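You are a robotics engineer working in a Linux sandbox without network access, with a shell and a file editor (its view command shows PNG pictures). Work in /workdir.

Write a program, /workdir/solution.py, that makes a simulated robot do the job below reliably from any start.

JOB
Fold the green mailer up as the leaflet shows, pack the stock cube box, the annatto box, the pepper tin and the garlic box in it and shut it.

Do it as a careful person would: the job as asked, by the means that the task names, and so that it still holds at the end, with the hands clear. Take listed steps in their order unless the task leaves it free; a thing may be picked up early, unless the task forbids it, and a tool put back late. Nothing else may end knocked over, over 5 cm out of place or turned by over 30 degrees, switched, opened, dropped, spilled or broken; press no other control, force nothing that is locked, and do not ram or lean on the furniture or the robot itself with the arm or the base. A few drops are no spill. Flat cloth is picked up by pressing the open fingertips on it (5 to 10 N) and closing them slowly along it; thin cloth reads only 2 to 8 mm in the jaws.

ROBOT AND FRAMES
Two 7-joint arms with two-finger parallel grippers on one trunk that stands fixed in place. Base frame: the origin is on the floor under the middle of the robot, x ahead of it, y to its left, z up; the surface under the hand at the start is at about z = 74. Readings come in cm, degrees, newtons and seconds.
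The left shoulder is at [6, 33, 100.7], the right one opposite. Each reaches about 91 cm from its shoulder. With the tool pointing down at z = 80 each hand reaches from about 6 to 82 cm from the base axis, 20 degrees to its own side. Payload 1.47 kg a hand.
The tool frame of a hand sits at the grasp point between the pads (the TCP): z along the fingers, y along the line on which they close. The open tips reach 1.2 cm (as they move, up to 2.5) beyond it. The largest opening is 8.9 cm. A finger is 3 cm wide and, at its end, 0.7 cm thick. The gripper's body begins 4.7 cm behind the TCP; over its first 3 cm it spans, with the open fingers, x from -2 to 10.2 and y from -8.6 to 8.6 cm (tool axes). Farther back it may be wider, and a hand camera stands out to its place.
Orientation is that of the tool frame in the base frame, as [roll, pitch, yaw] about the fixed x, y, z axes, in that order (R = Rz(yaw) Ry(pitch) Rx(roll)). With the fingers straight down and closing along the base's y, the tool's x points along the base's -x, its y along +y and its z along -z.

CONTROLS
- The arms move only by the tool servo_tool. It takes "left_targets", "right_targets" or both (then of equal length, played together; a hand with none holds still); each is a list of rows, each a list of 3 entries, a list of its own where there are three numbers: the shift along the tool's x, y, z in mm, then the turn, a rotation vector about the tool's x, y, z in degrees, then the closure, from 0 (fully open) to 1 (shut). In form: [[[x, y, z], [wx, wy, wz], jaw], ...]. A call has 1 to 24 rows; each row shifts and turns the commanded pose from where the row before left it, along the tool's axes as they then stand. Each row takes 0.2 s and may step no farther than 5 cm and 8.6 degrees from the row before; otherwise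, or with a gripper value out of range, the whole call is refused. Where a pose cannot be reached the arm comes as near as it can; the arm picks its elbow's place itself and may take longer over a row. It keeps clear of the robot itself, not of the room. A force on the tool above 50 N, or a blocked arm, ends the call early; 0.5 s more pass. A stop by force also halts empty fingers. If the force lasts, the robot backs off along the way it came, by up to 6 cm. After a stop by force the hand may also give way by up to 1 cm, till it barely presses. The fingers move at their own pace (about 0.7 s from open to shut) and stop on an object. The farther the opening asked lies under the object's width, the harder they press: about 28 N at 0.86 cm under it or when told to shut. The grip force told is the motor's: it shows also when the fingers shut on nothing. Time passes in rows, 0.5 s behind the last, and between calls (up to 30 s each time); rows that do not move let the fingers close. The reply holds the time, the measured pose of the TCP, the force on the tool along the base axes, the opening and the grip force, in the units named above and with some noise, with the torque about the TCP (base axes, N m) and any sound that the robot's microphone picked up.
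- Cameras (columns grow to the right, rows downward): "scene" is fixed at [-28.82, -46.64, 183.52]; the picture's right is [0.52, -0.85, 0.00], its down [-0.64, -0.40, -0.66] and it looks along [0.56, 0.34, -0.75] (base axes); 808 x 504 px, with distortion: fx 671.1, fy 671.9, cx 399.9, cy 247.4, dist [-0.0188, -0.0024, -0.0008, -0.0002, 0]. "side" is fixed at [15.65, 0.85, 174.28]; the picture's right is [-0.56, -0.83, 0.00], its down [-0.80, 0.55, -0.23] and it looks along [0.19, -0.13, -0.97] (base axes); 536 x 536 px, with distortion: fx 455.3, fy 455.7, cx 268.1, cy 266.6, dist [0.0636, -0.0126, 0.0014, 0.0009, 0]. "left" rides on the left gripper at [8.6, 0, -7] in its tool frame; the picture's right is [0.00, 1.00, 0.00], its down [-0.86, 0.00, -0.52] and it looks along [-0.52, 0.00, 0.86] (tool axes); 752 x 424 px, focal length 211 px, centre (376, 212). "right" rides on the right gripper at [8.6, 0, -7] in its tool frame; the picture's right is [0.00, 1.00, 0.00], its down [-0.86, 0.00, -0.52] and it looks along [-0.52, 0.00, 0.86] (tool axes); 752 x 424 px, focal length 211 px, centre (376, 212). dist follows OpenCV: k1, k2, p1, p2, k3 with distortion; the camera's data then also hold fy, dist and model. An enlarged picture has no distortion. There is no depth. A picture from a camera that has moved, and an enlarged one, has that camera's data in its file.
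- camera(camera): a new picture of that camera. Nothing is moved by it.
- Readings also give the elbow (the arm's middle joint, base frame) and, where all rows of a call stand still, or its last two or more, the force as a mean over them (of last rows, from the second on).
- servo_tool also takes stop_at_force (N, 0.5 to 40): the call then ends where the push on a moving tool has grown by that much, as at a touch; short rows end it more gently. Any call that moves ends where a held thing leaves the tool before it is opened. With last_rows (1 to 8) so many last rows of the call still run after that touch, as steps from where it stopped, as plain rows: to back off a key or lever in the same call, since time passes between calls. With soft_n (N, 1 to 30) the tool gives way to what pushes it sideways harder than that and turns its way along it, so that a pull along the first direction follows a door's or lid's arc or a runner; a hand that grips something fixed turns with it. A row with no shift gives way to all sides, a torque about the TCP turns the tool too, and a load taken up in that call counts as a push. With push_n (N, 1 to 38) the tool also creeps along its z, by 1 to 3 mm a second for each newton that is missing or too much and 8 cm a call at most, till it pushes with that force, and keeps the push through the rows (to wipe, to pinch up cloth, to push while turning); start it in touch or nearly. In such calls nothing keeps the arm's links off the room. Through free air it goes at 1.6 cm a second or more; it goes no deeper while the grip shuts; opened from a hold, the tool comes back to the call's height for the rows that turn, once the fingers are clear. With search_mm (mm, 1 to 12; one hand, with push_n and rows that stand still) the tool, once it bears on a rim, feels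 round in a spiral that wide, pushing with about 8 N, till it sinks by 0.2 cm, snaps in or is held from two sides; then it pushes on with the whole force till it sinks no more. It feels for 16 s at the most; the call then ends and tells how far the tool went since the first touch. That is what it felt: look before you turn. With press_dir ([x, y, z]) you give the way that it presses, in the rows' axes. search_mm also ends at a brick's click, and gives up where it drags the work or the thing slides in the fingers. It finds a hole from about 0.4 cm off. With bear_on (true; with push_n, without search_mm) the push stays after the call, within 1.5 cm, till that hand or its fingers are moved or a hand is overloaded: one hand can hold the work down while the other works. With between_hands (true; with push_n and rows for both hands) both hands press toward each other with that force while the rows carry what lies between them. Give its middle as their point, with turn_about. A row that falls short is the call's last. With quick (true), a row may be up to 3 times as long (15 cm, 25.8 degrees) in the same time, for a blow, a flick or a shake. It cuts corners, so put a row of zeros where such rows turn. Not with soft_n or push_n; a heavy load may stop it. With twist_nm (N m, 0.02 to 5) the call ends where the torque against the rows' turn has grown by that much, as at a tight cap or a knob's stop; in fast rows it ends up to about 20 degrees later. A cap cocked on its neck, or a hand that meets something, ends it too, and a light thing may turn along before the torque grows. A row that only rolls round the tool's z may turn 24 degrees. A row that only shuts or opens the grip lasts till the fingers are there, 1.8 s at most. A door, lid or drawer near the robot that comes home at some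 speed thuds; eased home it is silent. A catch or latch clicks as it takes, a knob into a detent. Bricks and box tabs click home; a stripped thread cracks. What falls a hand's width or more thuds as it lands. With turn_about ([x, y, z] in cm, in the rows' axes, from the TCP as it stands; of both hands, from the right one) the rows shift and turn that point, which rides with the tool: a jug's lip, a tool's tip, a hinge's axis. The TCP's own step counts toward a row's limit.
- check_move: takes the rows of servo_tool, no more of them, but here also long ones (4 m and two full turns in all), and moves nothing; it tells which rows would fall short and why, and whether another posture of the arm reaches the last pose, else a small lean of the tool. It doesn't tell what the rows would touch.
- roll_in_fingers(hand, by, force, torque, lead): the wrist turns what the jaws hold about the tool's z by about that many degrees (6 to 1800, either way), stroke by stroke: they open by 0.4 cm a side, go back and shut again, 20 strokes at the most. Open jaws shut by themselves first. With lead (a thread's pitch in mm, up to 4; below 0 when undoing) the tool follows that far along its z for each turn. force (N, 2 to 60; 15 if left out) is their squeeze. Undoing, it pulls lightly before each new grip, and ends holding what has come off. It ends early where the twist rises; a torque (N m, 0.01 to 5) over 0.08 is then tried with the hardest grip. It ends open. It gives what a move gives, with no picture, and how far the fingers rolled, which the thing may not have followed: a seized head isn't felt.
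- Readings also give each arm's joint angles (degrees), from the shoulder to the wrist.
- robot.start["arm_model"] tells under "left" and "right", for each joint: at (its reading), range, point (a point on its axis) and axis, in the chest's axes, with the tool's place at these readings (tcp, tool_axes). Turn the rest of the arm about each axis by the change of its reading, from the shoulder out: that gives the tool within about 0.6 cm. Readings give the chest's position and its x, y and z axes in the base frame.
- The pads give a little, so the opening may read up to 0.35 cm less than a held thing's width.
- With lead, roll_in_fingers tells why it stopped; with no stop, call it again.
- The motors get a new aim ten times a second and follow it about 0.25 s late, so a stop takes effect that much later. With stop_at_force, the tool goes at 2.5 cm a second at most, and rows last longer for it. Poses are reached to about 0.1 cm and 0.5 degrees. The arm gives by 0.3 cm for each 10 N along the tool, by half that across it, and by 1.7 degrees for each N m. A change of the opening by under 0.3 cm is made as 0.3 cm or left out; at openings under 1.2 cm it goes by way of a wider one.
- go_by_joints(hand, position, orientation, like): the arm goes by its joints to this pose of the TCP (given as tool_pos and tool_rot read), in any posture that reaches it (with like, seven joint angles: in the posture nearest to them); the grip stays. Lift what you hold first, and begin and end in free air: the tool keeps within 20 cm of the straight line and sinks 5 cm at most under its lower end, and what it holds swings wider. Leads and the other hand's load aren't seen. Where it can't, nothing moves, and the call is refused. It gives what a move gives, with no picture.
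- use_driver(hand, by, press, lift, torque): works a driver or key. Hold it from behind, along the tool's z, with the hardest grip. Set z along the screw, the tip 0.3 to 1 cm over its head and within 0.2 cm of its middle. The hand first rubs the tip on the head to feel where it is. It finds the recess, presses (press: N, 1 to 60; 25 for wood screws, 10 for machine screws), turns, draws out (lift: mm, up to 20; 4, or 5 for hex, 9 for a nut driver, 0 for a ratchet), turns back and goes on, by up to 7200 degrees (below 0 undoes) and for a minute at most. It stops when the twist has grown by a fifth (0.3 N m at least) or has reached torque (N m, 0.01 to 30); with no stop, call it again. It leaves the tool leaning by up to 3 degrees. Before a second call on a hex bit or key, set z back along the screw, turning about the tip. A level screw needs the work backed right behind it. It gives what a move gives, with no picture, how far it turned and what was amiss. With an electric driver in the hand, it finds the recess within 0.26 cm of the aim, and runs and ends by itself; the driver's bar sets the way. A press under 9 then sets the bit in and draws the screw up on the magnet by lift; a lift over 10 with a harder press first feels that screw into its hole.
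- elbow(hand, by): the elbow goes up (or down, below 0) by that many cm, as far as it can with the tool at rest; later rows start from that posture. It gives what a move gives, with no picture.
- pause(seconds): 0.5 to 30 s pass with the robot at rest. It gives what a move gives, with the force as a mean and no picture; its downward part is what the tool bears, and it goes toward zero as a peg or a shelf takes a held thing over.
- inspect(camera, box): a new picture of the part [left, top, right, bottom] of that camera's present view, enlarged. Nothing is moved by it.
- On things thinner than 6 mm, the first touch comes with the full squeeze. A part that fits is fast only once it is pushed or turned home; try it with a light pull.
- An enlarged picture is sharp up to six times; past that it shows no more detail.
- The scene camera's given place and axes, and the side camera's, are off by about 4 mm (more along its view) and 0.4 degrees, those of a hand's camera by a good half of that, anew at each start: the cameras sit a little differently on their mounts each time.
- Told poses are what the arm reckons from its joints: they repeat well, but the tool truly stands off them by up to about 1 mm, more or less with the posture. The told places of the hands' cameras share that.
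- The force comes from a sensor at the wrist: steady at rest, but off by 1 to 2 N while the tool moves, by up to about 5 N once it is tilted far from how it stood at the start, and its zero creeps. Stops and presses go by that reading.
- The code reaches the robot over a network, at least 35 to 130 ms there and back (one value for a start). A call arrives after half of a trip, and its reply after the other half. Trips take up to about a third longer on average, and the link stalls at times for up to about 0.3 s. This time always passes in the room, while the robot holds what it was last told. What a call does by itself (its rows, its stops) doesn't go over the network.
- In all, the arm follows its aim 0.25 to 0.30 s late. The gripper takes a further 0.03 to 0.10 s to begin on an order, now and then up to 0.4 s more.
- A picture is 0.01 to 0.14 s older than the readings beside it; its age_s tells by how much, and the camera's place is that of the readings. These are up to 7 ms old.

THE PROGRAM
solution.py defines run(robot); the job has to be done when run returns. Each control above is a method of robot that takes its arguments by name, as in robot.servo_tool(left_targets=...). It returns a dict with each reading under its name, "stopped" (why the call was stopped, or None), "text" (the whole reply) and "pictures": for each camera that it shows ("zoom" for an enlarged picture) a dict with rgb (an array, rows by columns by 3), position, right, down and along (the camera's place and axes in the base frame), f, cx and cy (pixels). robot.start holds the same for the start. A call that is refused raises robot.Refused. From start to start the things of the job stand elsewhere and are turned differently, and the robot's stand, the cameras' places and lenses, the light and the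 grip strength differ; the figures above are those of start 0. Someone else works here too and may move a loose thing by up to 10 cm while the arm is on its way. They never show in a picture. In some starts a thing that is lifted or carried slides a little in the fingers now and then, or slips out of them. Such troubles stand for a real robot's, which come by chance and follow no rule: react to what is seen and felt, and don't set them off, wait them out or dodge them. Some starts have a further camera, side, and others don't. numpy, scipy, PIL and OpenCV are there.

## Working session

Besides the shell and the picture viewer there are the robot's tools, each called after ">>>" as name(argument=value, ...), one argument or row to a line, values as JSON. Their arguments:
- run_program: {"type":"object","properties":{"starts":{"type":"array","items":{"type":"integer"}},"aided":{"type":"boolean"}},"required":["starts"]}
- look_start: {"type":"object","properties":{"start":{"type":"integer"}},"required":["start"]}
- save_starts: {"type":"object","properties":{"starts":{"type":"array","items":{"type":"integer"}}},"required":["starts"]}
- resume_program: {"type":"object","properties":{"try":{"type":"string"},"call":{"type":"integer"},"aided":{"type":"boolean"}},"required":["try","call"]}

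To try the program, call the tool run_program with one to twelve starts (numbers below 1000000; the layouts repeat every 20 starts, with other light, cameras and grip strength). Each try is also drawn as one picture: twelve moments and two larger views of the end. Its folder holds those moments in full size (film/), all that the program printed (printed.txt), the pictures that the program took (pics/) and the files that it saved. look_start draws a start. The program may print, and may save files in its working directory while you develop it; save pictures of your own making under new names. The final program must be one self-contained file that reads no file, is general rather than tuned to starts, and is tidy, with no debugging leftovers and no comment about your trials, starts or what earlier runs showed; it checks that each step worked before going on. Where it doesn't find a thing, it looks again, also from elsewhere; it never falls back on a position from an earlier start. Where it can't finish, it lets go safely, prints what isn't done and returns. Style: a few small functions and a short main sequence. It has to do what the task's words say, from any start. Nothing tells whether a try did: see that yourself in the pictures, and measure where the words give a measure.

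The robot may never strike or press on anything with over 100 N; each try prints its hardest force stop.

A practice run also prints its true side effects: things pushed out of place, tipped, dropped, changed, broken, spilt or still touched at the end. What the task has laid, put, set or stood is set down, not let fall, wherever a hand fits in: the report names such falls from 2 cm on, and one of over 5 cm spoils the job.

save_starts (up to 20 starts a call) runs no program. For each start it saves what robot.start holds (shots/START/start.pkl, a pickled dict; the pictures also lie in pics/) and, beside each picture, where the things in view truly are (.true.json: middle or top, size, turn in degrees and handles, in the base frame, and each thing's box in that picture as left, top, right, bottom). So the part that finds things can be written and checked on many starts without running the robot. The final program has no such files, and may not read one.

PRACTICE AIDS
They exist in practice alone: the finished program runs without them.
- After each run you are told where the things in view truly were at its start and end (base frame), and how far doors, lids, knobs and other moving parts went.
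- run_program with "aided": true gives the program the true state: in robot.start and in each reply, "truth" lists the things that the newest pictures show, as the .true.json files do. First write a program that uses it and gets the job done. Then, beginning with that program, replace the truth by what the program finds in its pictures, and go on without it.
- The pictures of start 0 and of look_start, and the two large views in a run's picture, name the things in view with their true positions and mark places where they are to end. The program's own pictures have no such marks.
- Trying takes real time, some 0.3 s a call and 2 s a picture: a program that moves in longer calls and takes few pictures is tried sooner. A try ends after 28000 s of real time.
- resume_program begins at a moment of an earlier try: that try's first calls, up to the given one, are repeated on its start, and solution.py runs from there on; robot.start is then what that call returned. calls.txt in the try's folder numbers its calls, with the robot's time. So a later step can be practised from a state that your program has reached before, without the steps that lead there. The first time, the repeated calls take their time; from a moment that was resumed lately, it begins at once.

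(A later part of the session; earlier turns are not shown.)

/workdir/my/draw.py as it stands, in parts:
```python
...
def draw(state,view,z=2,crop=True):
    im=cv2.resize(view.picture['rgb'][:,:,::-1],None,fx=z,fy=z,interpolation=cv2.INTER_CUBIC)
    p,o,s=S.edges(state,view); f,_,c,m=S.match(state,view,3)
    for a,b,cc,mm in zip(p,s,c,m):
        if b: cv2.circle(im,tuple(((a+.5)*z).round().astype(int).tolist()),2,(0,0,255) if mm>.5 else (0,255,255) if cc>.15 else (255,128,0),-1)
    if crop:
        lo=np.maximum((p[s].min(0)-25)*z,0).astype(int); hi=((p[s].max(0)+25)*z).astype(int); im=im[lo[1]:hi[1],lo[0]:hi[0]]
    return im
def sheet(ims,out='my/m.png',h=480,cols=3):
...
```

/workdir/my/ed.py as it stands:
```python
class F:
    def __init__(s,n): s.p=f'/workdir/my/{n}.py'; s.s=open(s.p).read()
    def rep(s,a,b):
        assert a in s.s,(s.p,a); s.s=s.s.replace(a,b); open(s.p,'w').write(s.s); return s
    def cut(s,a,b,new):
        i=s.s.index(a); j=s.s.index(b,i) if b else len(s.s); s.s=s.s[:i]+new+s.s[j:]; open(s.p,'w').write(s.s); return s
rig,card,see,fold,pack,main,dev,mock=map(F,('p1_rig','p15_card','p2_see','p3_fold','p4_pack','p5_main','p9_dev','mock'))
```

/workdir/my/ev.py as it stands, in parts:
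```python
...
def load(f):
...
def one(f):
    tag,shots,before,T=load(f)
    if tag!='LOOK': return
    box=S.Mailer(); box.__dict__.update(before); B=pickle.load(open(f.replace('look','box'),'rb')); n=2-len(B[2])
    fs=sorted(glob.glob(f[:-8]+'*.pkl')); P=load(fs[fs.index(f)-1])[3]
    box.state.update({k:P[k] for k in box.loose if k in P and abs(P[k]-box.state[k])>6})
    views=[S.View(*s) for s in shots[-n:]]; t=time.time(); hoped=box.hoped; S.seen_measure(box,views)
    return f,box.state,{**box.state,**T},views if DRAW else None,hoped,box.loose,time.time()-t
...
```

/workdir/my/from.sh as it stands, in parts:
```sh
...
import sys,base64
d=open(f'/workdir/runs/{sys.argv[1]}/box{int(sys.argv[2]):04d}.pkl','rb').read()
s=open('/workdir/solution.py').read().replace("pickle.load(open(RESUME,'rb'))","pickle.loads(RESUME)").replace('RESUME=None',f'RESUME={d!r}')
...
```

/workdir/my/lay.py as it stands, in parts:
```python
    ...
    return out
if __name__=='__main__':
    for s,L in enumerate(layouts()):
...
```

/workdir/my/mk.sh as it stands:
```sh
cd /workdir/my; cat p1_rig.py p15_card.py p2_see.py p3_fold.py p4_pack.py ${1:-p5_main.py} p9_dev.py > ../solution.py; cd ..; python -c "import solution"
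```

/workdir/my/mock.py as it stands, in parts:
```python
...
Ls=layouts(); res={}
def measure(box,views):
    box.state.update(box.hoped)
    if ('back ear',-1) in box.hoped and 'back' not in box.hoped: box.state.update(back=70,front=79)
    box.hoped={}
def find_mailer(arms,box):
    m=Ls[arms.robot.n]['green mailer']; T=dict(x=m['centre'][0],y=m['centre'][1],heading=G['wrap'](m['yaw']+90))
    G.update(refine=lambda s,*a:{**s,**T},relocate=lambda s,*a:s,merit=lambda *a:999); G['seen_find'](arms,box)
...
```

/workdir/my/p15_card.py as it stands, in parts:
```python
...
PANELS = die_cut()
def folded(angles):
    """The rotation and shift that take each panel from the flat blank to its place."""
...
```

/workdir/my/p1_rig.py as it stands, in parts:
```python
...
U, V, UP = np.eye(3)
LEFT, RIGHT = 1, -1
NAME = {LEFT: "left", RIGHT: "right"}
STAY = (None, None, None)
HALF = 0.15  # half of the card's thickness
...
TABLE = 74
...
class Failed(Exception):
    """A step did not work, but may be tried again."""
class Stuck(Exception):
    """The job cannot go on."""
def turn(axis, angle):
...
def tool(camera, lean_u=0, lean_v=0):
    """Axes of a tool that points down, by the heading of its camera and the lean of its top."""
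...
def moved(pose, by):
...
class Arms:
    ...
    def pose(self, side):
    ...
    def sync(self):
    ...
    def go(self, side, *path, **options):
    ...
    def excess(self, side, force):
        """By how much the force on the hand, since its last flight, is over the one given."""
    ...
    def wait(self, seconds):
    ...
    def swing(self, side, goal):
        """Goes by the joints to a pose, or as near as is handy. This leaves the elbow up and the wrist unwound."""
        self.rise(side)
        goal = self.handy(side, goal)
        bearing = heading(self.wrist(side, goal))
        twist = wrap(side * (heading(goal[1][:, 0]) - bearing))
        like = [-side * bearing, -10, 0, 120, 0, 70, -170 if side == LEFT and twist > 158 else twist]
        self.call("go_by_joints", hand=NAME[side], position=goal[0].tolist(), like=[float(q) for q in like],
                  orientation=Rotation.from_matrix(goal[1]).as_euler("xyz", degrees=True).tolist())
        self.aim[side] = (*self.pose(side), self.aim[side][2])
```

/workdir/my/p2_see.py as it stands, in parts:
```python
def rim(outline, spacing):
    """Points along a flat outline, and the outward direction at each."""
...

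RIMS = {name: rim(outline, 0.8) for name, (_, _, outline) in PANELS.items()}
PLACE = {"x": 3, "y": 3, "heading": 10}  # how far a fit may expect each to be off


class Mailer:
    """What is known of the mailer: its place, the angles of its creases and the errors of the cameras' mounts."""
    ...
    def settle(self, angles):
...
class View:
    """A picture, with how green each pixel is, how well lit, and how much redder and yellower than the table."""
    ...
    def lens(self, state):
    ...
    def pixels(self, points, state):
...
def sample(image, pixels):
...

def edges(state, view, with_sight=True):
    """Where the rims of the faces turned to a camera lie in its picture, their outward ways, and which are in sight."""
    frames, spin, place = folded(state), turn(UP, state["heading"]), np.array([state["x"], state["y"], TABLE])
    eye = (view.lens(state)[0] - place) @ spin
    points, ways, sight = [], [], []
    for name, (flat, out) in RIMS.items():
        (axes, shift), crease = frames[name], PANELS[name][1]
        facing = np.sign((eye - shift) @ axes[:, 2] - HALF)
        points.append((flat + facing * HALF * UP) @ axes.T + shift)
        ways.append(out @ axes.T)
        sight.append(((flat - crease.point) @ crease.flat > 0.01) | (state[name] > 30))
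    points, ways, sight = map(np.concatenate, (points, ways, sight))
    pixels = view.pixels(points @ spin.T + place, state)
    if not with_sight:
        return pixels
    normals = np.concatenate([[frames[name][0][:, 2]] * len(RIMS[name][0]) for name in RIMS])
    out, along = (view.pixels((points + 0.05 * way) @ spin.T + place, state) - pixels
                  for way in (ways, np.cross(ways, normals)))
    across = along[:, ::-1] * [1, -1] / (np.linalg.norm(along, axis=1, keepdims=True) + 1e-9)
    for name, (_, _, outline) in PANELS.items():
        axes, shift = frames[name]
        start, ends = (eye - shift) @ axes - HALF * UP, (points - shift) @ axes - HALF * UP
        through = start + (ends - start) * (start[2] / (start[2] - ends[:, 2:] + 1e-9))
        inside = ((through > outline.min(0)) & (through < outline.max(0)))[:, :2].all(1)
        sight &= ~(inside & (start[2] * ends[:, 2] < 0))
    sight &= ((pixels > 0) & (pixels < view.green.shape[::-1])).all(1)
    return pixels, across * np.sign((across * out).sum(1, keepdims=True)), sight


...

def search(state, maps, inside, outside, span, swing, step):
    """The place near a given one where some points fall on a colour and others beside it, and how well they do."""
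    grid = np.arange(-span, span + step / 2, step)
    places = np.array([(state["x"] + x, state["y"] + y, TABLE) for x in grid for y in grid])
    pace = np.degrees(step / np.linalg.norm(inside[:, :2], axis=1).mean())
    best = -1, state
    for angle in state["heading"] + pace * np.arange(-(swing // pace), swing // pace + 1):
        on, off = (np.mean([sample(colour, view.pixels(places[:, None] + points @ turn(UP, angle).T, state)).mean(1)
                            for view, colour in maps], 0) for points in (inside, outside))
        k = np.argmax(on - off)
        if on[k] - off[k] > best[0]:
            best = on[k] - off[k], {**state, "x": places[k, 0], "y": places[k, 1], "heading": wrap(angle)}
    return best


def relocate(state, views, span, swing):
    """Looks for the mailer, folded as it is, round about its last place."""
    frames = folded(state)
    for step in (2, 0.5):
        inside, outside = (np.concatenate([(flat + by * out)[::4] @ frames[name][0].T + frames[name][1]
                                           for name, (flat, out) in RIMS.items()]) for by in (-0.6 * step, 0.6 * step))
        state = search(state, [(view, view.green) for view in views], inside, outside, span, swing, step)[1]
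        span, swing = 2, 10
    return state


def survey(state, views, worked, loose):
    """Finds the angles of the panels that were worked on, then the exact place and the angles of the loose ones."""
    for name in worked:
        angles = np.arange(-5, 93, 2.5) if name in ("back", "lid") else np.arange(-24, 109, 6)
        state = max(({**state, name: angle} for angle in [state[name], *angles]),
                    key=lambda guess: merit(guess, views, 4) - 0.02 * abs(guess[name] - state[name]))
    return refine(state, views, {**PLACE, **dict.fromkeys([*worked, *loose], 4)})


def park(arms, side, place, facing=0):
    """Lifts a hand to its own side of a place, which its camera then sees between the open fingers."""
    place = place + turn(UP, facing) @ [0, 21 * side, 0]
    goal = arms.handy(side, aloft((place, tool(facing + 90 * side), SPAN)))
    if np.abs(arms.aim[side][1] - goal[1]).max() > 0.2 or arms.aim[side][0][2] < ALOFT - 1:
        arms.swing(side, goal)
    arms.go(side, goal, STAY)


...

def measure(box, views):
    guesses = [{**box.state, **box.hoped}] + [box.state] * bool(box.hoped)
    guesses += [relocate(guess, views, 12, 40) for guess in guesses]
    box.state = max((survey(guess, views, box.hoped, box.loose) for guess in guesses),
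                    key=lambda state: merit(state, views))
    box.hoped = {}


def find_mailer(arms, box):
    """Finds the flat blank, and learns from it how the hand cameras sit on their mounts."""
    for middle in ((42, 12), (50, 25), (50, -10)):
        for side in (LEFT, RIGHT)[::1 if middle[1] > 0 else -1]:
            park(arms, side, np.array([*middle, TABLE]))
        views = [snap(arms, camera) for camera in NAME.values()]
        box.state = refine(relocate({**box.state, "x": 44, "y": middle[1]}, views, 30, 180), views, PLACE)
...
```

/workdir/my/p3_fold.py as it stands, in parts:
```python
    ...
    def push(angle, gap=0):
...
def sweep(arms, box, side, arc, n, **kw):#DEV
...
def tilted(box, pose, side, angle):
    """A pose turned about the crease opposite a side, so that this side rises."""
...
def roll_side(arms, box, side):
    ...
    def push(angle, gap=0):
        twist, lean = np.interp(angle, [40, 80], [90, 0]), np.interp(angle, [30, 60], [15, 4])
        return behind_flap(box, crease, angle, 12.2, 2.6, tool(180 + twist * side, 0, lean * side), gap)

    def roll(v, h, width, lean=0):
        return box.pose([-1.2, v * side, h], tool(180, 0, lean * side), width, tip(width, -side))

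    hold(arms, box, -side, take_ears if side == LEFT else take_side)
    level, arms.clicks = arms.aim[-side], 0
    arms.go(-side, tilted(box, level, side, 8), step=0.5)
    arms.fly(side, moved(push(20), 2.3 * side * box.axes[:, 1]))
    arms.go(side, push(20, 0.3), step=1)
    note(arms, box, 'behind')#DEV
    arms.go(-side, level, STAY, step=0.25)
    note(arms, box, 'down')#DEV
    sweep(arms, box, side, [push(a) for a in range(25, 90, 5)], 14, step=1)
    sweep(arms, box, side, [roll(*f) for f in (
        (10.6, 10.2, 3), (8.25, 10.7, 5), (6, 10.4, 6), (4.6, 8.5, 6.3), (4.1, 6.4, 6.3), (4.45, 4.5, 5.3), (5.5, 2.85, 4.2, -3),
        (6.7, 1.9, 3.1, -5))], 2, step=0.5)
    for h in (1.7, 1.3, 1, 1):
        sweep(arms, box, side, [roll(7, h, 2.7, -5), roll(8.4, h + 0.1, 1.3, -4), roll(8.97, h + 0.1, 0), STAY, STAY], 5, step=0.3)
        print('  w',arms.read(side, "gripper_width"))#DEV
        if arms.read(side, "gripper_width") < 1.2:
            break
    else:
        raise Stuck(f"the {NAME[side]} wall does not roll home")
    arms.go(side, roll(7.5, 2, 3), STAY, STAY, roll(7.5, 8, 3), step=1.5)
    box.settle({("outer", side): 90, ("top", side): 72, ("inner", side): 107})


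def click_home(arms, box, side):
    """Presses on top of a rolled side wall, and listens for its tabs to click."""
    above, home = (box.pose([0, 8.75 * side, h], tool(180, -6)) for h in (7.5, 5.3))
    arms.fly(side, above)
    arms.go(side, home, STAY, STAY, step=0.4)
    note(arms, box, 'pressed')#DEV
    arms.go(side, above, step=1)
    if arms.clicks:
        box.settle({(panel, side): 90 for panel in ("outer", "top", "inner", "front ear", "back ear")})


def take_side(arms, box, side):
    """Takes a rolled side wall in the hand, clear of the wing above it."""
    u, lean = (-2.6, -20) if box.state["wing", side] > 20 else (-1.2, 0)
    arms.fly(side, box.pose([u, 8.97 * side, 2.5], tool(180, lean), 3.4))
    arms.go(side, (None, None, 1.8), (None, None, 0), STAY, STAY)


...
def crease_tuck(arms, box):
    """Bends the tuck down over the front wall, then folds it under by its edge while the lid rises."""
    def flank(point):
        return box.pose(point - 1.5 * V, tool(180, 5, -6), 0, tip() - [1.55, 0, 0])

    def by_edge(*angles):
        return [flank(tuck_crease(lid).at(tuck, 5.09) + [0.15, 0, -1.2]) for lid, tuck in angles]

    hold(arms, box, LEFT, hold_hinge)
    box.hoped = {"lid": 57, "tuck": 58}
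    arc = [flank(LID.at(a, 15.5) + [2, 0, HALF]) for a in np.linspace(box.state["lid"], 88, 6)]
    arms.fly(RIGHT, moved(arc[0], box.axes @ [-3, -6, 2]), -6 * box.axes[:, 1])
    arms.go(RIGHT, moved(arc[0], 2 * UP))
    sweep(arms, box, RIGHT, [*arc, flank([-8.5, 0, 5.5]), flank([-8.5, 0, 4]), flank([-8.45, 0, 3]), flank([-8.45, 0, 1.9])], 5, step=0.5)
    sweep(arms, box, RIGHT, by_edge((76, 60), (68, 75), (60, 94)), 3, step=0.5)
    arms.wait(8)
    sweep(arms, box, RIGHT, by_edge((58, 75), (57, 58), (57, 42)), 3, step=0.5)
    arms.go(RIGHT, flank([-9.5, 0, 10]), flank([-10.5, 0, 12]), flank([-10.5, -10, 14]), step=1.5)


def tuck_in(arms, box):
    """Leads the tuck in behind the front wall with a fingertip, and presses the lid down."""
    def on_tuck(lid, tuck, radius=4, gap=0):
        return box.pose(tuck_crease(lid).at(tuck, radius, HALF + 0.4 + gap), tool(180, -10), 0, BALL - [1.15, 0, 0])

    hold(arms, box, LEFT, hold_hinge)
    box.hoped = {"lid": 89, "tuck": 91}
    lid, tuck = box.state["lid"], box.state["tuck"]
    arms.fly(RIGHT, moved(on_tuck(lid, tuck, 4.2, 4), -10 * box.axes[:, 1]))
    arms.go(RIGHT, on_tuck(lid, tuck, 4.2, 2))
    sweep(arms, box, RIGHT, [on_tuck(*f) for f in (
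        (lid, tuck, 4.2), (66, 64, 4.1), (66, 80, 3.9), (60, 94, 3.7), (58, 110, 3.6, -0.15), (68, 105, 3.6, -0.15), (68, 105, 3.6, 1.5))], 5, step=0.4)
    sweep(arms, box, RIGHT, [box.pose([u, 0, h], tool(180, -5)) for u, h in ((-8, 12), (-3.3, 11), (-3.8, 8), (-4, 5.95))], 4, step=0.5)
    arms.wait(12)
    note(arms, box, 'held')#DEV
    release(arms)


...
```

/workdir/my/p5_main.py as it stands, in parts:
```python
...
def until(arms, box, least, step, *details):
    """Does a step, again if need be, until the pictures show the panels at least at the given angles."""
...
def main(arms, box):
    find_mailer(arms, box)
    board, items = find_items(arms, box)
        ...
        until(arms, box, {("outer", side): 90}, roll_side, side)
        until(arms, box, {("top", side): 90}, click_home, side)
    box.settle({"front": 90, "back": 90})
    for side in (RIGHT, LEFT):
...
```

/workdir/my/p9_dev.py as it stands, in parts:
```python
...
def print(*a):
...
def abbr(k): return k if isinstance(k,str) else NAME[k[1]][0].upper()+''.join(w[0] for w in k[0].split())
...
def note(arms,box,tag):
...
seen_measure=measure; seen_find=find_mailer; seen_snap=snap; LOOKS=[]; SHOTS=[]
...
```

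```bash
cd /workdir/my && export OMP_NUM_THREADS=1 OPENBLAS_NUM_THREADS=1; python - <<'E'
from ed import *
rig.rep('''        self.aim[side] = (*self.pose(side), self.aim[side][2])

''','''        self.aim[side] = (*goal[:2], self.aim[side][2])
        if self.reply["stopped"]:
            self.sync()
            raise Failed(self.reply["stopped"])

''')
fold.rep("tilted(box, level, side, 8)","tilted(box, level, side, 9.5)").rep("moved(push(20), 2.3 *","moved(push(24), 2.3 *").rep("push(20, 0.3)","push(24, 0.5)")
fold.rep('''    arms.go(side, roll(7.5, 2, 3), STAY, STAY, roll(7.5, 8, 3), step=1.5)
    box.settle({("outer", side): 90, ("top", side): 72, ("inner", side): 107})
''','''    arms.wait(10)
    arms.go(side, roll(7.7, 2, 2.6), STAY, STAY, roll(7.7, 7, 2.6), step=2)
    click_home(arms, box, side)
''')
fold.cut('''    above, home = (box.pose([0, 8.75''','def take_side','''    above, home = (box.pose([-0.3, 8.75 * side, h], tool(180, -6)) for h in (7, 5.3))
    for _ in range(3):
        arms.go(side, above, STAY, home, STAY, STAY, STAY, step=0.6)
        note(arms, box, 'pressed')#DEV
        arms.go(side, above, STAY, step=0.6)
        if arms.clicks:
            return box.settle({(panel, side): 90 for panel in ("outer", "top", "inner", "front ear", "back ear")})
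    raise Stuck(f"the tabs of the {NAME[side]} wall do not click home")


''')
main.rep('''        until(arms, box, {("top", side): 90}, click_home, side)
''','')
fold.rep('''    sweep(arms, box, RIGHT, [*arc, flank([-8.5, 0, 5.5]), flank([-8.5, 0, 4]), flank([-8.45, 0, 3]), flank([-8.45, 0, 1.9])], 5, step=0.5)
''','''    arms.go(RIGHT, *arc, flank([-8.55, 0, 5.5]), step=0.5)
    for u in (-8.55, -8.8, -9.05):
        arms.go(RIGHT, flank([u, 0, 1.9]), STAY, STAY, step=0.5)
        note(arms, box, u)#DEV
        if arms.excess(RIGHT, 0)[2] < 4:  # the fingertips are past the edge
            break
''')
fold.rep("(lid, tuck, 4.2), (66, 64, 4.1), (66, 80, 3.9), (60, 94, 3.7), (58, 110, 3.6, -0.15), (68, 105, 3.6, -0.15), (68, 105, 3.6, 1.5))], 5,","(lid, tuck, 4.2), (61, 68, 3.6), (58, 84, 3), (56, 96, 2.7), (57, 112, 2.9, -0.15), (68, 106, 3.3, -0.15), (68, 105, 3.6, 1.5))], 1,")
E
cd ..; sh my/mk.sh; sed -i 's/n=2-len(B\[2\])/n=2*(2-len(B[2]))/' my/ev.py; python my/ev.py '06[23]*'
```

```text
062_start14 <309 back+14>
062_start4 <196 back+13> <305 y-0.3> <317 y-0.4> <372 y+0.2>
063_start25 <193 back+13 front-5> <369 y+0.2> <596 x-0.4 heading+4.2 lid-4> <613 y+0.3> <652 x-0.3 heading+2.4> <691 x-0.2 heading+1.8> <719 lid*-7>
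063_start29 <150 lid+3> <226 back+13 front-6> <336 y-0.2> <419 y+0.4> <431 y+0.4> <445 y+0.4> <647 x-0.2> <658 y+0.4 lid-8> <675 y+0.3 lid*+6> <692 y+0.3> <730 y+0.3> <765 y+0.4>
063_start34 <195 back+14 front-5> <516 x+0.2> <623 lid-7> <667 lid*-9>
063_start38 <199 back+12 front-6> <309 y+1.1> <321 x-0.3 y+1.2> <345 x-0.3 y+1.3>
looks 196 max 4.8s
```

```bash
cd /workdir; export OMP_NUM_THREADS=1 OPENBLAS_NUM_THREADS=1; python my/ev.py '063_start25' 596 719
```

```text
063_start25 <596 x-0.4 heading+4.2 lid-4 41/66> <719 lid*-7 112/109>
looks 2 max 3.4s
```

View /workdir/my/m.png

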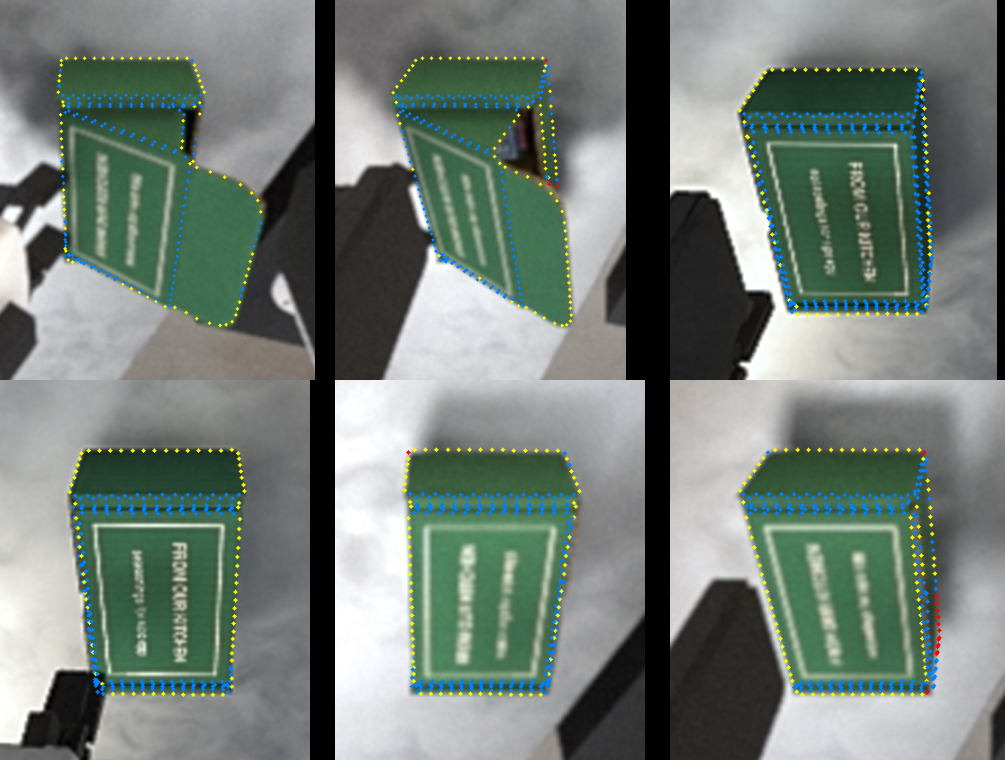

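```bash
cd /workdir; export OMP_NUM_THREADS=1 OPENBLAS_NUM_THREADS=1; cd my; python - <<'E'
from draw import *; import pickle
ims=[]
for f in ('063_start25/look0719','063_start34/look0667','063_start29/look0792'):
    tag,shots,before,T,_=pickle.load(open(f'../runs/{f}.pkl','rb')); st={**before['state'],**T}
    ax,sh=S.folded(st)['lid']; u,v=np.meshgrid(np.arange(10.5,22.4,.05),np.arange(-9,9.01,.05))
    P=(np.stack([u,v,0*u],-1)@ax.T+sh)@S.turn(S.UP,st['heading']).T+[st['x'],st['y'],74]
    G=np.mean([S.sample(w.green,w.pixels(P,st)) for w in [S.View(*s) for s in shots[-4:]]],0)
    a=G[60:-60].mean(0); b=G[:,50:-50].mean(1)
    print(u[0,22+a[22:60].argmin()],u[0,180+a[180:218].argmin()],v[22+b[22:60].argmin(),0],v[300+b[300:340].argmin(),0],a[22:60].min(),b[22:60].min())
E
cd ..; python my/ev.py '063_start29' 226 315
```

```text
12.300000000000026 20.550000000000143 -7.049999999999972 7.250000000000231 0.43206885 0.6908691
12.300000000000026 20.45000000000014 -7.099999999999973 7.20000000000023 0.52013916 0.79446065
12.400000000000027 20.650000000000144 -6.999999999999972 7.1500000000002295 0.55358684 0.81746

063_start29 <226 back+13 front-6 25/119> <315 114/112>
looks 2 max 1.0s
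```

View /workdir/my/m.png

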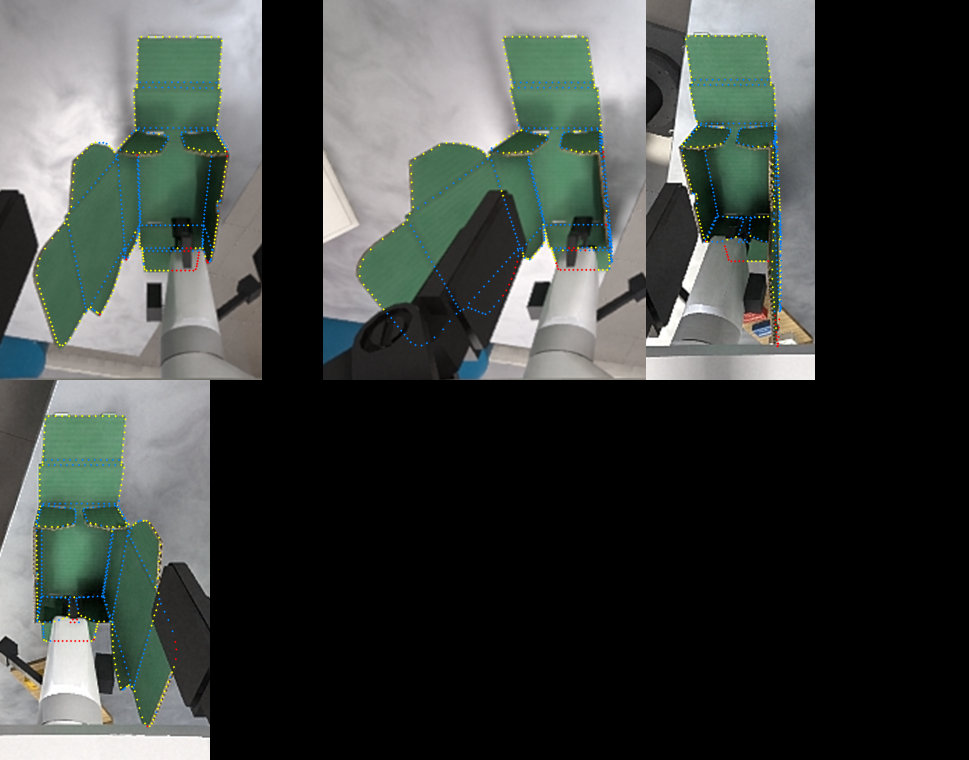

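```bash
cd /workdir/my && export OMP_NUM_THREADS=1 OPENBLAS_NUM_THREADS=1; cp p2_see.py p2_see_063.py; python - <<'E'
from ed import *
see.rep('''RIMS = {name: rim(outline, 0.8) for name, (_, _, outline) in PANELS.items()}
''','''RIMS = {name: rim(outline, 0.8) for name, (_, _, outline) in PANELS.items()}
PRINT = rim(np.array([(12.33, 7.12, 0), (20.55, 7.12, 0), (20.55, -7.12, 0), (12.33, -7.12, 0)]), 0.8)  # on the lid
''')
see.cut('def edges(','def search(','''def rims(state, view):
    """Points on the rims of the faces turned to a camera and on the lid's print, with their ways out and up."""
    frames, spin, place = folded(state), turn(UP, state["heading"]), np.array([state["x"], state["y"], TABLE])
    frames = {name: (spin @ axes, spin @ shift + place) for name, (axes, shift) in frames.items()}
    eye, parts = view.lens(state)[0], []
    for name, (flat, out) in [*RIMS.items(), ("lid", PRINT)]:
        axes, shift = frames[name]
        up = np.where(flat[:, 2:], np.sign((eye - shift) @ axes[:, 2] - HALF), -1) * UP
        parts.append(np.array([flat + flat[:, 2:] * up + shift @ axes, out, up]) @ axes.T)
    return *np.concatenate(parts, 1), frames


def edges(state, view):
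    """The rims in a picture: their pixels, ways out and widths, and which lie against the room or against card."""
    points, ways, ups, frames = rims(state, view)
    eye, pixels = view.lens(state)[0], view.pixels(points, state)
    out, along, under = (view.pixels(points + HALF * way, state) - pixels for way in (ways, np.cross(ways, ups), -ups))
    across = along[:, ::-1] * [1, -1] / (np.linalg.norm(along, axis=1, keepdims=True) + 1e-9)
    out = across * np.sign((across * out).sum(1, keepdims=True))
    sight, card = ((pixels > 0) & (pixels < view.green.shape[::-1])).all(1), np.zeros(view.green.shape, np.uint8)
    for name, (_, _, outline) in PANELS.items():
        axes, shift = frames[name]
        cv2.fillPoly(card, [np.int32(view.pixels(outline @ axes.T + shift, state).round())], 1)
        start, ends = (eye - shift) @ axes - HALF * UP, (points - shift) @ axes - HALF * UP
        through = start + (ends - start) * (start[2] / (start[2] - ends[:, 2:] + 1e-9))
        inside = ((through > outline.min(0)) & (through < outline.max(0)))[:, :2].all(1)
        sight &= ~(inside & (start[2] * ends[:, 2] < 0))
    backed = sample(card, (pixels + 2.5 * out)[None])[0] > 0
    return pixels, out, (under * out).sum(1), sight & ~backed, sight & backed


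def match(state, view, reach):
    """For each point of the rims: where its edge or line is in a picture, how clearly, and whether it is missing."""
    pixels, out, width, free, backed = edges(state, view)
    printed = np.arange(len(pixels)) >= len(pixels) - len(PRINT[0])
    offsets = np.arange(-reach - 2.5, reach + 2.6, 0.5)
    lines = pixels[:, None] + (offsets + (width * backed * ~printed)[:, None])[..., None] * out[:, None]
    green, excess = sample(view.green, lines), np.maximum(sample(view.excess, lines), 0)
    edge, line = green[:, 2:-8] - green[:, 8:-2], np.minimum(green[:, :-10], green[:, 10:]) - green[:, 5:-5]
    offsets, lined = offsets[5:-5], backed & (printed | (width > 0.2))
    signal = (free[:, None] * (edge - 0.25) + lined[:, None] * (line - 0.1)) * (1 - (offsets / (reach + 1)) ** 2)
    weight = np.maximum(np.where(free[:, None], excess[:, 4:-6] - excess[:, 6:-4], line), 1e-6) ** 2
    weight *= np.abs(offsets - offsets[signal.argmax(1), None]) < 1.6
    offset = weight @ offsets / weight.sum(1)
    found, clear = pixels + offset[:, None] * out, np.maximum(signal.max(1), 0)
    seen = np.flatnonzero(clear)
    rivals = (cdist(found[seen], found[seen]) < 4) & (out[seen] @ out[seen].T > 0.7)
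    claim = np.exp(-2 * np.abs(offset[seen]))
    clear[seen] *= claim / (rivals @ claim)  # rims that meet the same edge share it
    return found, out, clear, (1 - green.max(1)) * sample(view.lit, lines).mean(1) * (free | backed)


def merit(state, views, reach=3):
    return sum(clear.sum() - 0.5 * missing.sum() for *_, clear, missing in (match(state, v, reach) for v in views))


def refine(state, views, spreads):
    """Fits the named values to the edges in the pictures by robust least squares."""
    first, spread = np.array([state.get(key, 0) for key in spreads]), np.array(list(spreads.values()))
    values = first.astype(float)
    for reach in (6, 4, 3, 2, 2):
        state = {**state, **dict(zip(spreads, values))}
        rows, misses = [np.diag(1 / spread)], [(first - values) / spread]
        for view in views:
            found, out, clear, _ = match(state, view, reach)
            pixels, *moves = (view.pixels(rims(near, view)[0], near)
                              for near in [state] + [{**state, key: state[key] + 0.01} for key in spreads])
            miss = ((found - pixels) * out).sum(1)
            weight = clear / np.hypot(1, 3 * miss / reach)
            rows.append((((moves - pixels) * out).sum(2) * 100 * weight).T)
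            misses.append(miss * weight)
        values += np.linalg.lstsq(np.concatenate(rows), np.concatenate(misses), rcond=None)[0]
    return {**state, **dict(zip(spreads, values))}


''')
see.cut('''    for name in worked:
        angles''','def park(','''    for name in dict.fromkeys([*loose, *worked]):
        step = 2.5 if name in ("back", "lid") else 5
        angles = [angle for angle in np.arange(-4 * step, 81 + 6 * step, step)
                  if name in worked or abs(angle - state[name]) < 18]
        state = max(({**state, name: angle} for angle in [state[name], *angles]),
                    key=lambda guess: merit(guess, views, 4) - 0.02 * abs(guess[name] - state[name]))
    return refine(state, views, {**PLACE, **dict.fromkeys([*worked, *loose], 4)})


''')
F('draw').rep("p,o,s=S.edges(state,view);","p,o,_,s,b=S.edges(state,view); s=s|b;")
E
cd ..; sh my/mk.sh; python my/ev.py '06[23]*'
```

```text
062_start4 <305 y-0.3> <317 y-0.3>
063_start25 <369 y+0.2>
063_start29 <369 y+0.3> <419 y+0.4> <431 y+0.3> <445 y+0.4> <658 y+0.4> <692 y+0.3 lid*+3> <730 y+0.3> <765 y+0.3>
063_start34 <420 x+0.2> <667 lid*-9>
063_start38 <309 x-0.5 y+1.0 front+6> <321 x-0.3 y+1.2> <345 x-0.3 y+1.2>
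looks 196 max 8.3s
```

```bash
cd /workdir; export OMP_NUM_THREADS=1 OPENBLAS_NUM_THREADS=1; python my/ev.py '063_start29' 211 226 300 360 369 445 658 ; python my/ev.py '063_start34' 667; cp my/m.png /tmp/a.png; python my/ev.py '063_start29' 658;  python - <<'E'
import cv2,numpy as np
a,b=cv2.imread('/tmp/a.png'),cv2.imread('my/m.png'); a[380:380+b.shape[0],-b.shape[1]:]=b[:a.shape[0]-380]; cv2.imwrite('my/m.png',a)
E
```

```text
063_start29 <211 117/111> <226 113/107> <300 108/105> <360 201/195> <369 y+0.3 105/98> <445 y+0.4 58/47> <658 y+0.4 74/72>
looks 7 max 2.1s

063_start34 <667 lid*-9 143/148>
looks 1 max 4.4s

063_start29 <658 y+0.4 74/72>
looks 1 max 0.4s
```

View /workdir/my/m.png

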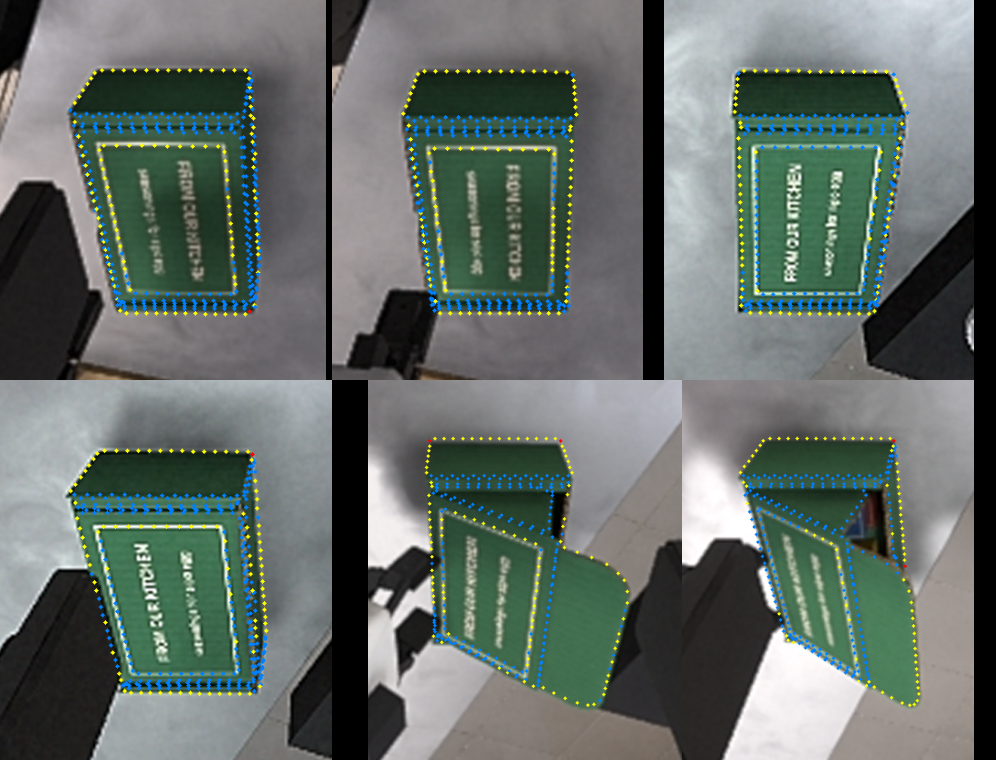

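```bash
cd /workdir/my; export OMP_NUM_THREADS=1 OPENBLAS_NUM_THREADS=1; cat > t.py <<'E'
from draw import *; import pickle,glob
for r in ('063_start25','063_start29','063_start34','062_start4'):
  o={'left':[],'right':[]}
  for f in sorted(glob.glob(f'../runs/{r}/look*.pkl')):
    tag,shots,before,T,_=pickle.load(open(f,'rb'))
    if tag!='LOOK' or pickle.load(open(f.replace('look','box'),'rb'))[2]: continue
    st={**before['state'],**{k:T[k] for k in T if k in before['loose'] or k in before['hoped'] or k in S.PLACE}}
    for c in o:
        s=S.refine(st,[S.View(*x) for x in shots[-4:] if x[0]==c],{**S.PLACE,**dict.fromkeys(before['loose'],4)})
        e=np.array([s['x']-T['x'],s['y']-T['y'],0])@S.turn(S.UP,T['heading']); o[c].append('%d,%d'%tuple((e[:2]*10).round()))
  for c in o: print(r[-2:],c[0],*o[c])
E
python t.py
```

```text
25 l 1,2 1,2 0,2 0,1 0,1 1,0 1,0 1,-1 1,-1 1,-1 2,0 2,0 2,0 -1,-1 -1,-1 0,-1 -1,0
25 r 2,2 2,1 1,1 1,1 1,1 1,1 1,2 1,3 1,2 1,3 2,3 2,3 1,2 -1,2 -2,2 -1,2 -1,3
29 l -1,1 -1,0 -1,0 0,0 -1,0 -1,0 -1,-2 -1,-2 0,-1 0,-1 0,-2 0,-2 0,-2 0,-1 0,-1 -2,-1 -2,-1 -3,-2 -2,-1
29 r 1,0 1,-1 1,2 2,2 1,2 1,2 1,2 2,2 2,4 2,4 2,4 2,4 2,4 2,4 2,3 0,4 -1,3 -1,3 -1,4
34 l 1,1 0,1 0,1 0,1 1,1 1,-1 2,-1 2,-1 2,0 2,-1 2,-2 2,-1 2,-1 -1,-1 -1,0
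34 r 2,1 1,1 1,1 1,1 1,1 2,1 1,2 2,2 2,2 2,1 2,1 2,1 2,1 0,2 0,1
t4 l 1,-1 0,0 1,-1 0,-1 1,-1 1,-3
t4 r 1,0 1,0 1,-1 1,0 2,0 2,0
```

```bash
cd /workdir/my && export OMP_NUM_THREADS=1 OPENBLAS_NUM_THREADS=1; python - <<'E'
from ed import *
see.rep("(12.33, 7.12, 0), (20.55, 7.12, 0), (20.55, -7.12, 0), (12.33, -7.12, 0)","(12.2, 7.2, 0), (20.65, 7.2, 0), (20.65, -7.2, 0), (12.2, -7.2, 0)")
see.rep('''    """Finds the angles of the panels that were worked on, then the exact place and the angles of the loose ones."""''','''    """Tries all angles for the panels that were worked on, and those near the last ones for the loose panels."""''')
see.rep('''    return refine(state, views, {**PLACE, **dict.fromkeys([*worked, *loose], 4)})
''','''    return state
''')
see.cut('def measure(','def find_mailer','''def measure(box, views):
    """Fits the mailer to the pictures, whether or not the last step worked and the mailer stayed in its place."""
    spreads = {**PLACE, **dict.fromkeys([*box.loose, *box.hoped], 4)}
    if len(views) > 2:
        spreads.update({(view.camera, k): 0.04 for view in views for k in (3, 4)})  # keeps the two cameras agreed
    guesses = [{**box.state, **box.hoped}] + [box.state] * bool(box.hoped)
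    elsewhere = [relocate(guess, views, 12, 40) for guess in guesses]
    guesses += [guess for guess in elsewhere if any(abs(guess[k] - box.state[k]) > PLACE[k] / 3 for k in PLACE)]
    guesses += [survey(guess, views, box.hoped, box.loose) for guess in guesses]
    box.state = max((refine(guess, views, spreads) for guess in guesses), key=lambda state: merit(state, views))
    box.hoped = {}


''')
E
cat > ev.py <<'E'
# ev.py <glob> [draw calls...] : offline re-run of the looks, mounts carried along
from draw import *; import pickle,glob,time,multiprocessing
DRAW=[int(a) for a in sys.argv[2:]]
def one(d):
    o=[d[5:]]; ims=[]; mounts={}; ts=[]; E=[]
    for f in sorted(glob.glob(d+'/look*.pkl')):
        if DRAW and int(f[-8:-4]) not in DRAW: continue
        tag,shots,before,T,_=pickle.load(open(f,'rb'))
        if tag!='LOOK': continue
        box=S.Mailer(); box.__dict__.update(before); n=2*(2-len(pickle.load(open(f.replace('look','box'),'rb'))[2])); box.state.update(mounts)
        views=[S.View(*s) for s in shots[-n:]]; t=time.time(); hoped=box.hoped; S.seen_measure(box,views); s=box.state; ts.append(time.time()-t)
        mounts={k:v for k,v in s.items() if k[0] in('left','right')}; keys=dict.fromkeys([*S.PLACE,*box.loose,*hoped]); T={**s,**{k:T[k] for k in keys if k in T}}
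        e=[f'{S.abbr(k)}{"*"*(k in hoped)}{s[k]-T[k]:+.{int(k in S.PLACE)}f}' for k in keys if abs(s[k]-T[k])>{'x':.24,'y':.24,'heading':1.2,'back':2.5,'lid':3}.get(k,4)]
        E.append([s[k]-T[k] for k in S.PLACE])
        if e or DRAW: o.append(f'<{int(f[-8:-4])} '+' '.join(e+(['%.0f/%.0f'%(S.merit(s,views),S.merit(T,views))] if DRAW else []))+'>')
        if DRAW: ims+=[draw(T,v,3) for v in views]
    if DRAW: sheet(ims,h=380,cols=3)
    return ' '.join(o)+' | rms %.2f %.2f %.1f t %.1f/%.1f'%(*np.sqrt(np.mean(np.square(E),0)),np.mean(ts),max(ts))
if __name__=='__main__': print(*multiprocessing.Pool(2).map(one,sorted(glob.glob(f'runs/{sys.argv[1]}')),1),sep='\n')
E
cd ..; sh my/mk.sh; python my/ev.py '06[23]*'
```

```text
062_start14 | rms 0.07 0.03 0.3 t 1.4/4.6
062_start4 <181 Rfe*-5> <305 y-0.3> <317 y-0.3> | rms 0.11 0.12 0.4 t 1.0/4.4
063_start25 <369 y+0.2> <383 Rw*+6> <418 Lw*+5> <596 heading+1.4> <613 tuck*-7> <652 x-0.2 heading+2.3> | rms 0.10 0.13 0.5 t 1.0/4.5
063_start29 <419 y+0.3> <431 y+0.3> <445 y+0.4> <480 Lw*+5> <675 lid*+5 tuck*-14> <692 tuck*-4> <792 tuck*+10> | rms 0.11 0.12 0.4 t 0.9/4.6
063_start34 <284 Lbe*-5> <406 x+0.3> <420 x+0.3> <516 x+0.3> | rms 0.14 0.09 0.3 t 0.9/4.2
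063_start38 <321 x-0.3 y+1.2> <345 x-0.3 y+1.2> | rms 0.16 0.40 0.5 t 1.1/4.2
```

```bash
cd /workdir/my; export OMP_NUM_THREADS=1 OPENBLAS_NUM_THREADS=1; sed -n '/STEP 442/,/STEP 498/p' ../runs/063_start34/log.txt; cat > t.py <<'E'
from draw import *; import pickle,glob
f=[f for f in sorted(glob.glob('../runs/063_start34/look*.pkl')) if int(f[-8:-4])>442][0]
tag,shots,before,T,things=pickle.load(open(f,'rb')); ims=[]
for s in shots[:4]:
    v=S.View(*s); p=v.pixels(np.array(things['stock cube box']['centre'])+[0,0,.85],before['state']).astype(int)
    c=((v.tint>(-.05,.5))&(v.tint<(.35,3))).all(2); a=np.pad(np.concatenate([v.picture['rgb'][...,::-1],np.uint8(c*255)[...,None]],2),((90,90),(90,90),(0,0)))[p[1]:p[1]+180,p[0]:p[0]+180]
    ims.append(np.r_[a[...,:3],a[...,[3,3,3]]]); print(np.percentile(v.tint[p[1]-8:p[1]+8,p[0]-8:p[0]+8].reshape(-1,2),[50,80],axis=0).round(2).tolist(),np.median(v.rgb[p[1]-8:p[1]+8,p[0]-8:p[0]+8].reshape(-1,3),0))
cv2.imwrite('m.png',np.concatenate(ims,1))
E
python t.py
```

```text
STEP 442 put_in stock cube box 3
  spot stock c 0.42 [-0.4 -0.3] 3
  spot stock c 0.42 [ 0.1 -0.1] -0
   grip 3.4 1.5
LOOK 484 [34.2 27.1] 27 lid=-1
set 0.8
LOOK 498 [34.2 27.2] 27 lid=-1
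STEP 498 put_in annatto box -3
[[0.06, 0.06], [0.08, 0.08]] [30.2 29.1 27.9]
[[-0.01, 0.01], [-0.01, 0.02]] [146.9 153.9 157.5]
[[0.08, 0.07], [0.1, 0.09]] [32.2 29.5 27.9]
[[-0.02, 0.02], [-0.01, 0.02]] [166.6 174.9 178.9]
```

View /workdir/my/m.png

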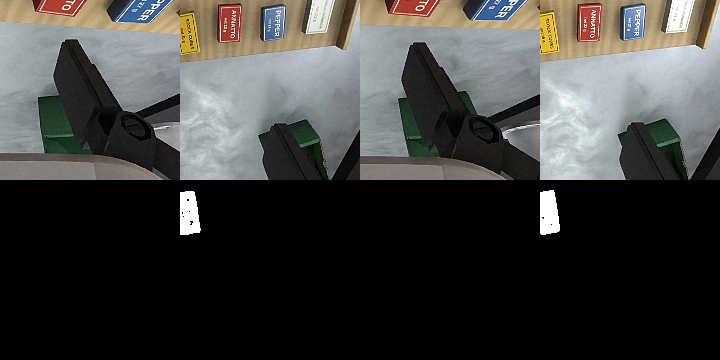

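```bash
cd /workdir/my; export OMP_NUM_THREADS=1 OPENBLAS_NUM_THREADS=1; sed -i "s/np.array(things\['stock cube box'\]\['centre'\])/np.array([60,-3.4,75.8])/; s/shots\[:4\]/shots[:5]/" t.py; python t.py
```

```text
[[0.11, 0.25], [0.13, 0.3]] [226.3 206.8 163.1]
[[0.22, 1.03], [0.27, 1.12]] [190.2 155.1  47. ]
[[0.06, 0.15], [0.1, 0.22]] [238.7 230.6 200.8]
[[0.22, 1.07], [0.26, 1.14]] [219.1 179.4  53.5]
[[0.11, 0.29], [0.14, 0.33]] [200.8 182.8 140.6]
```

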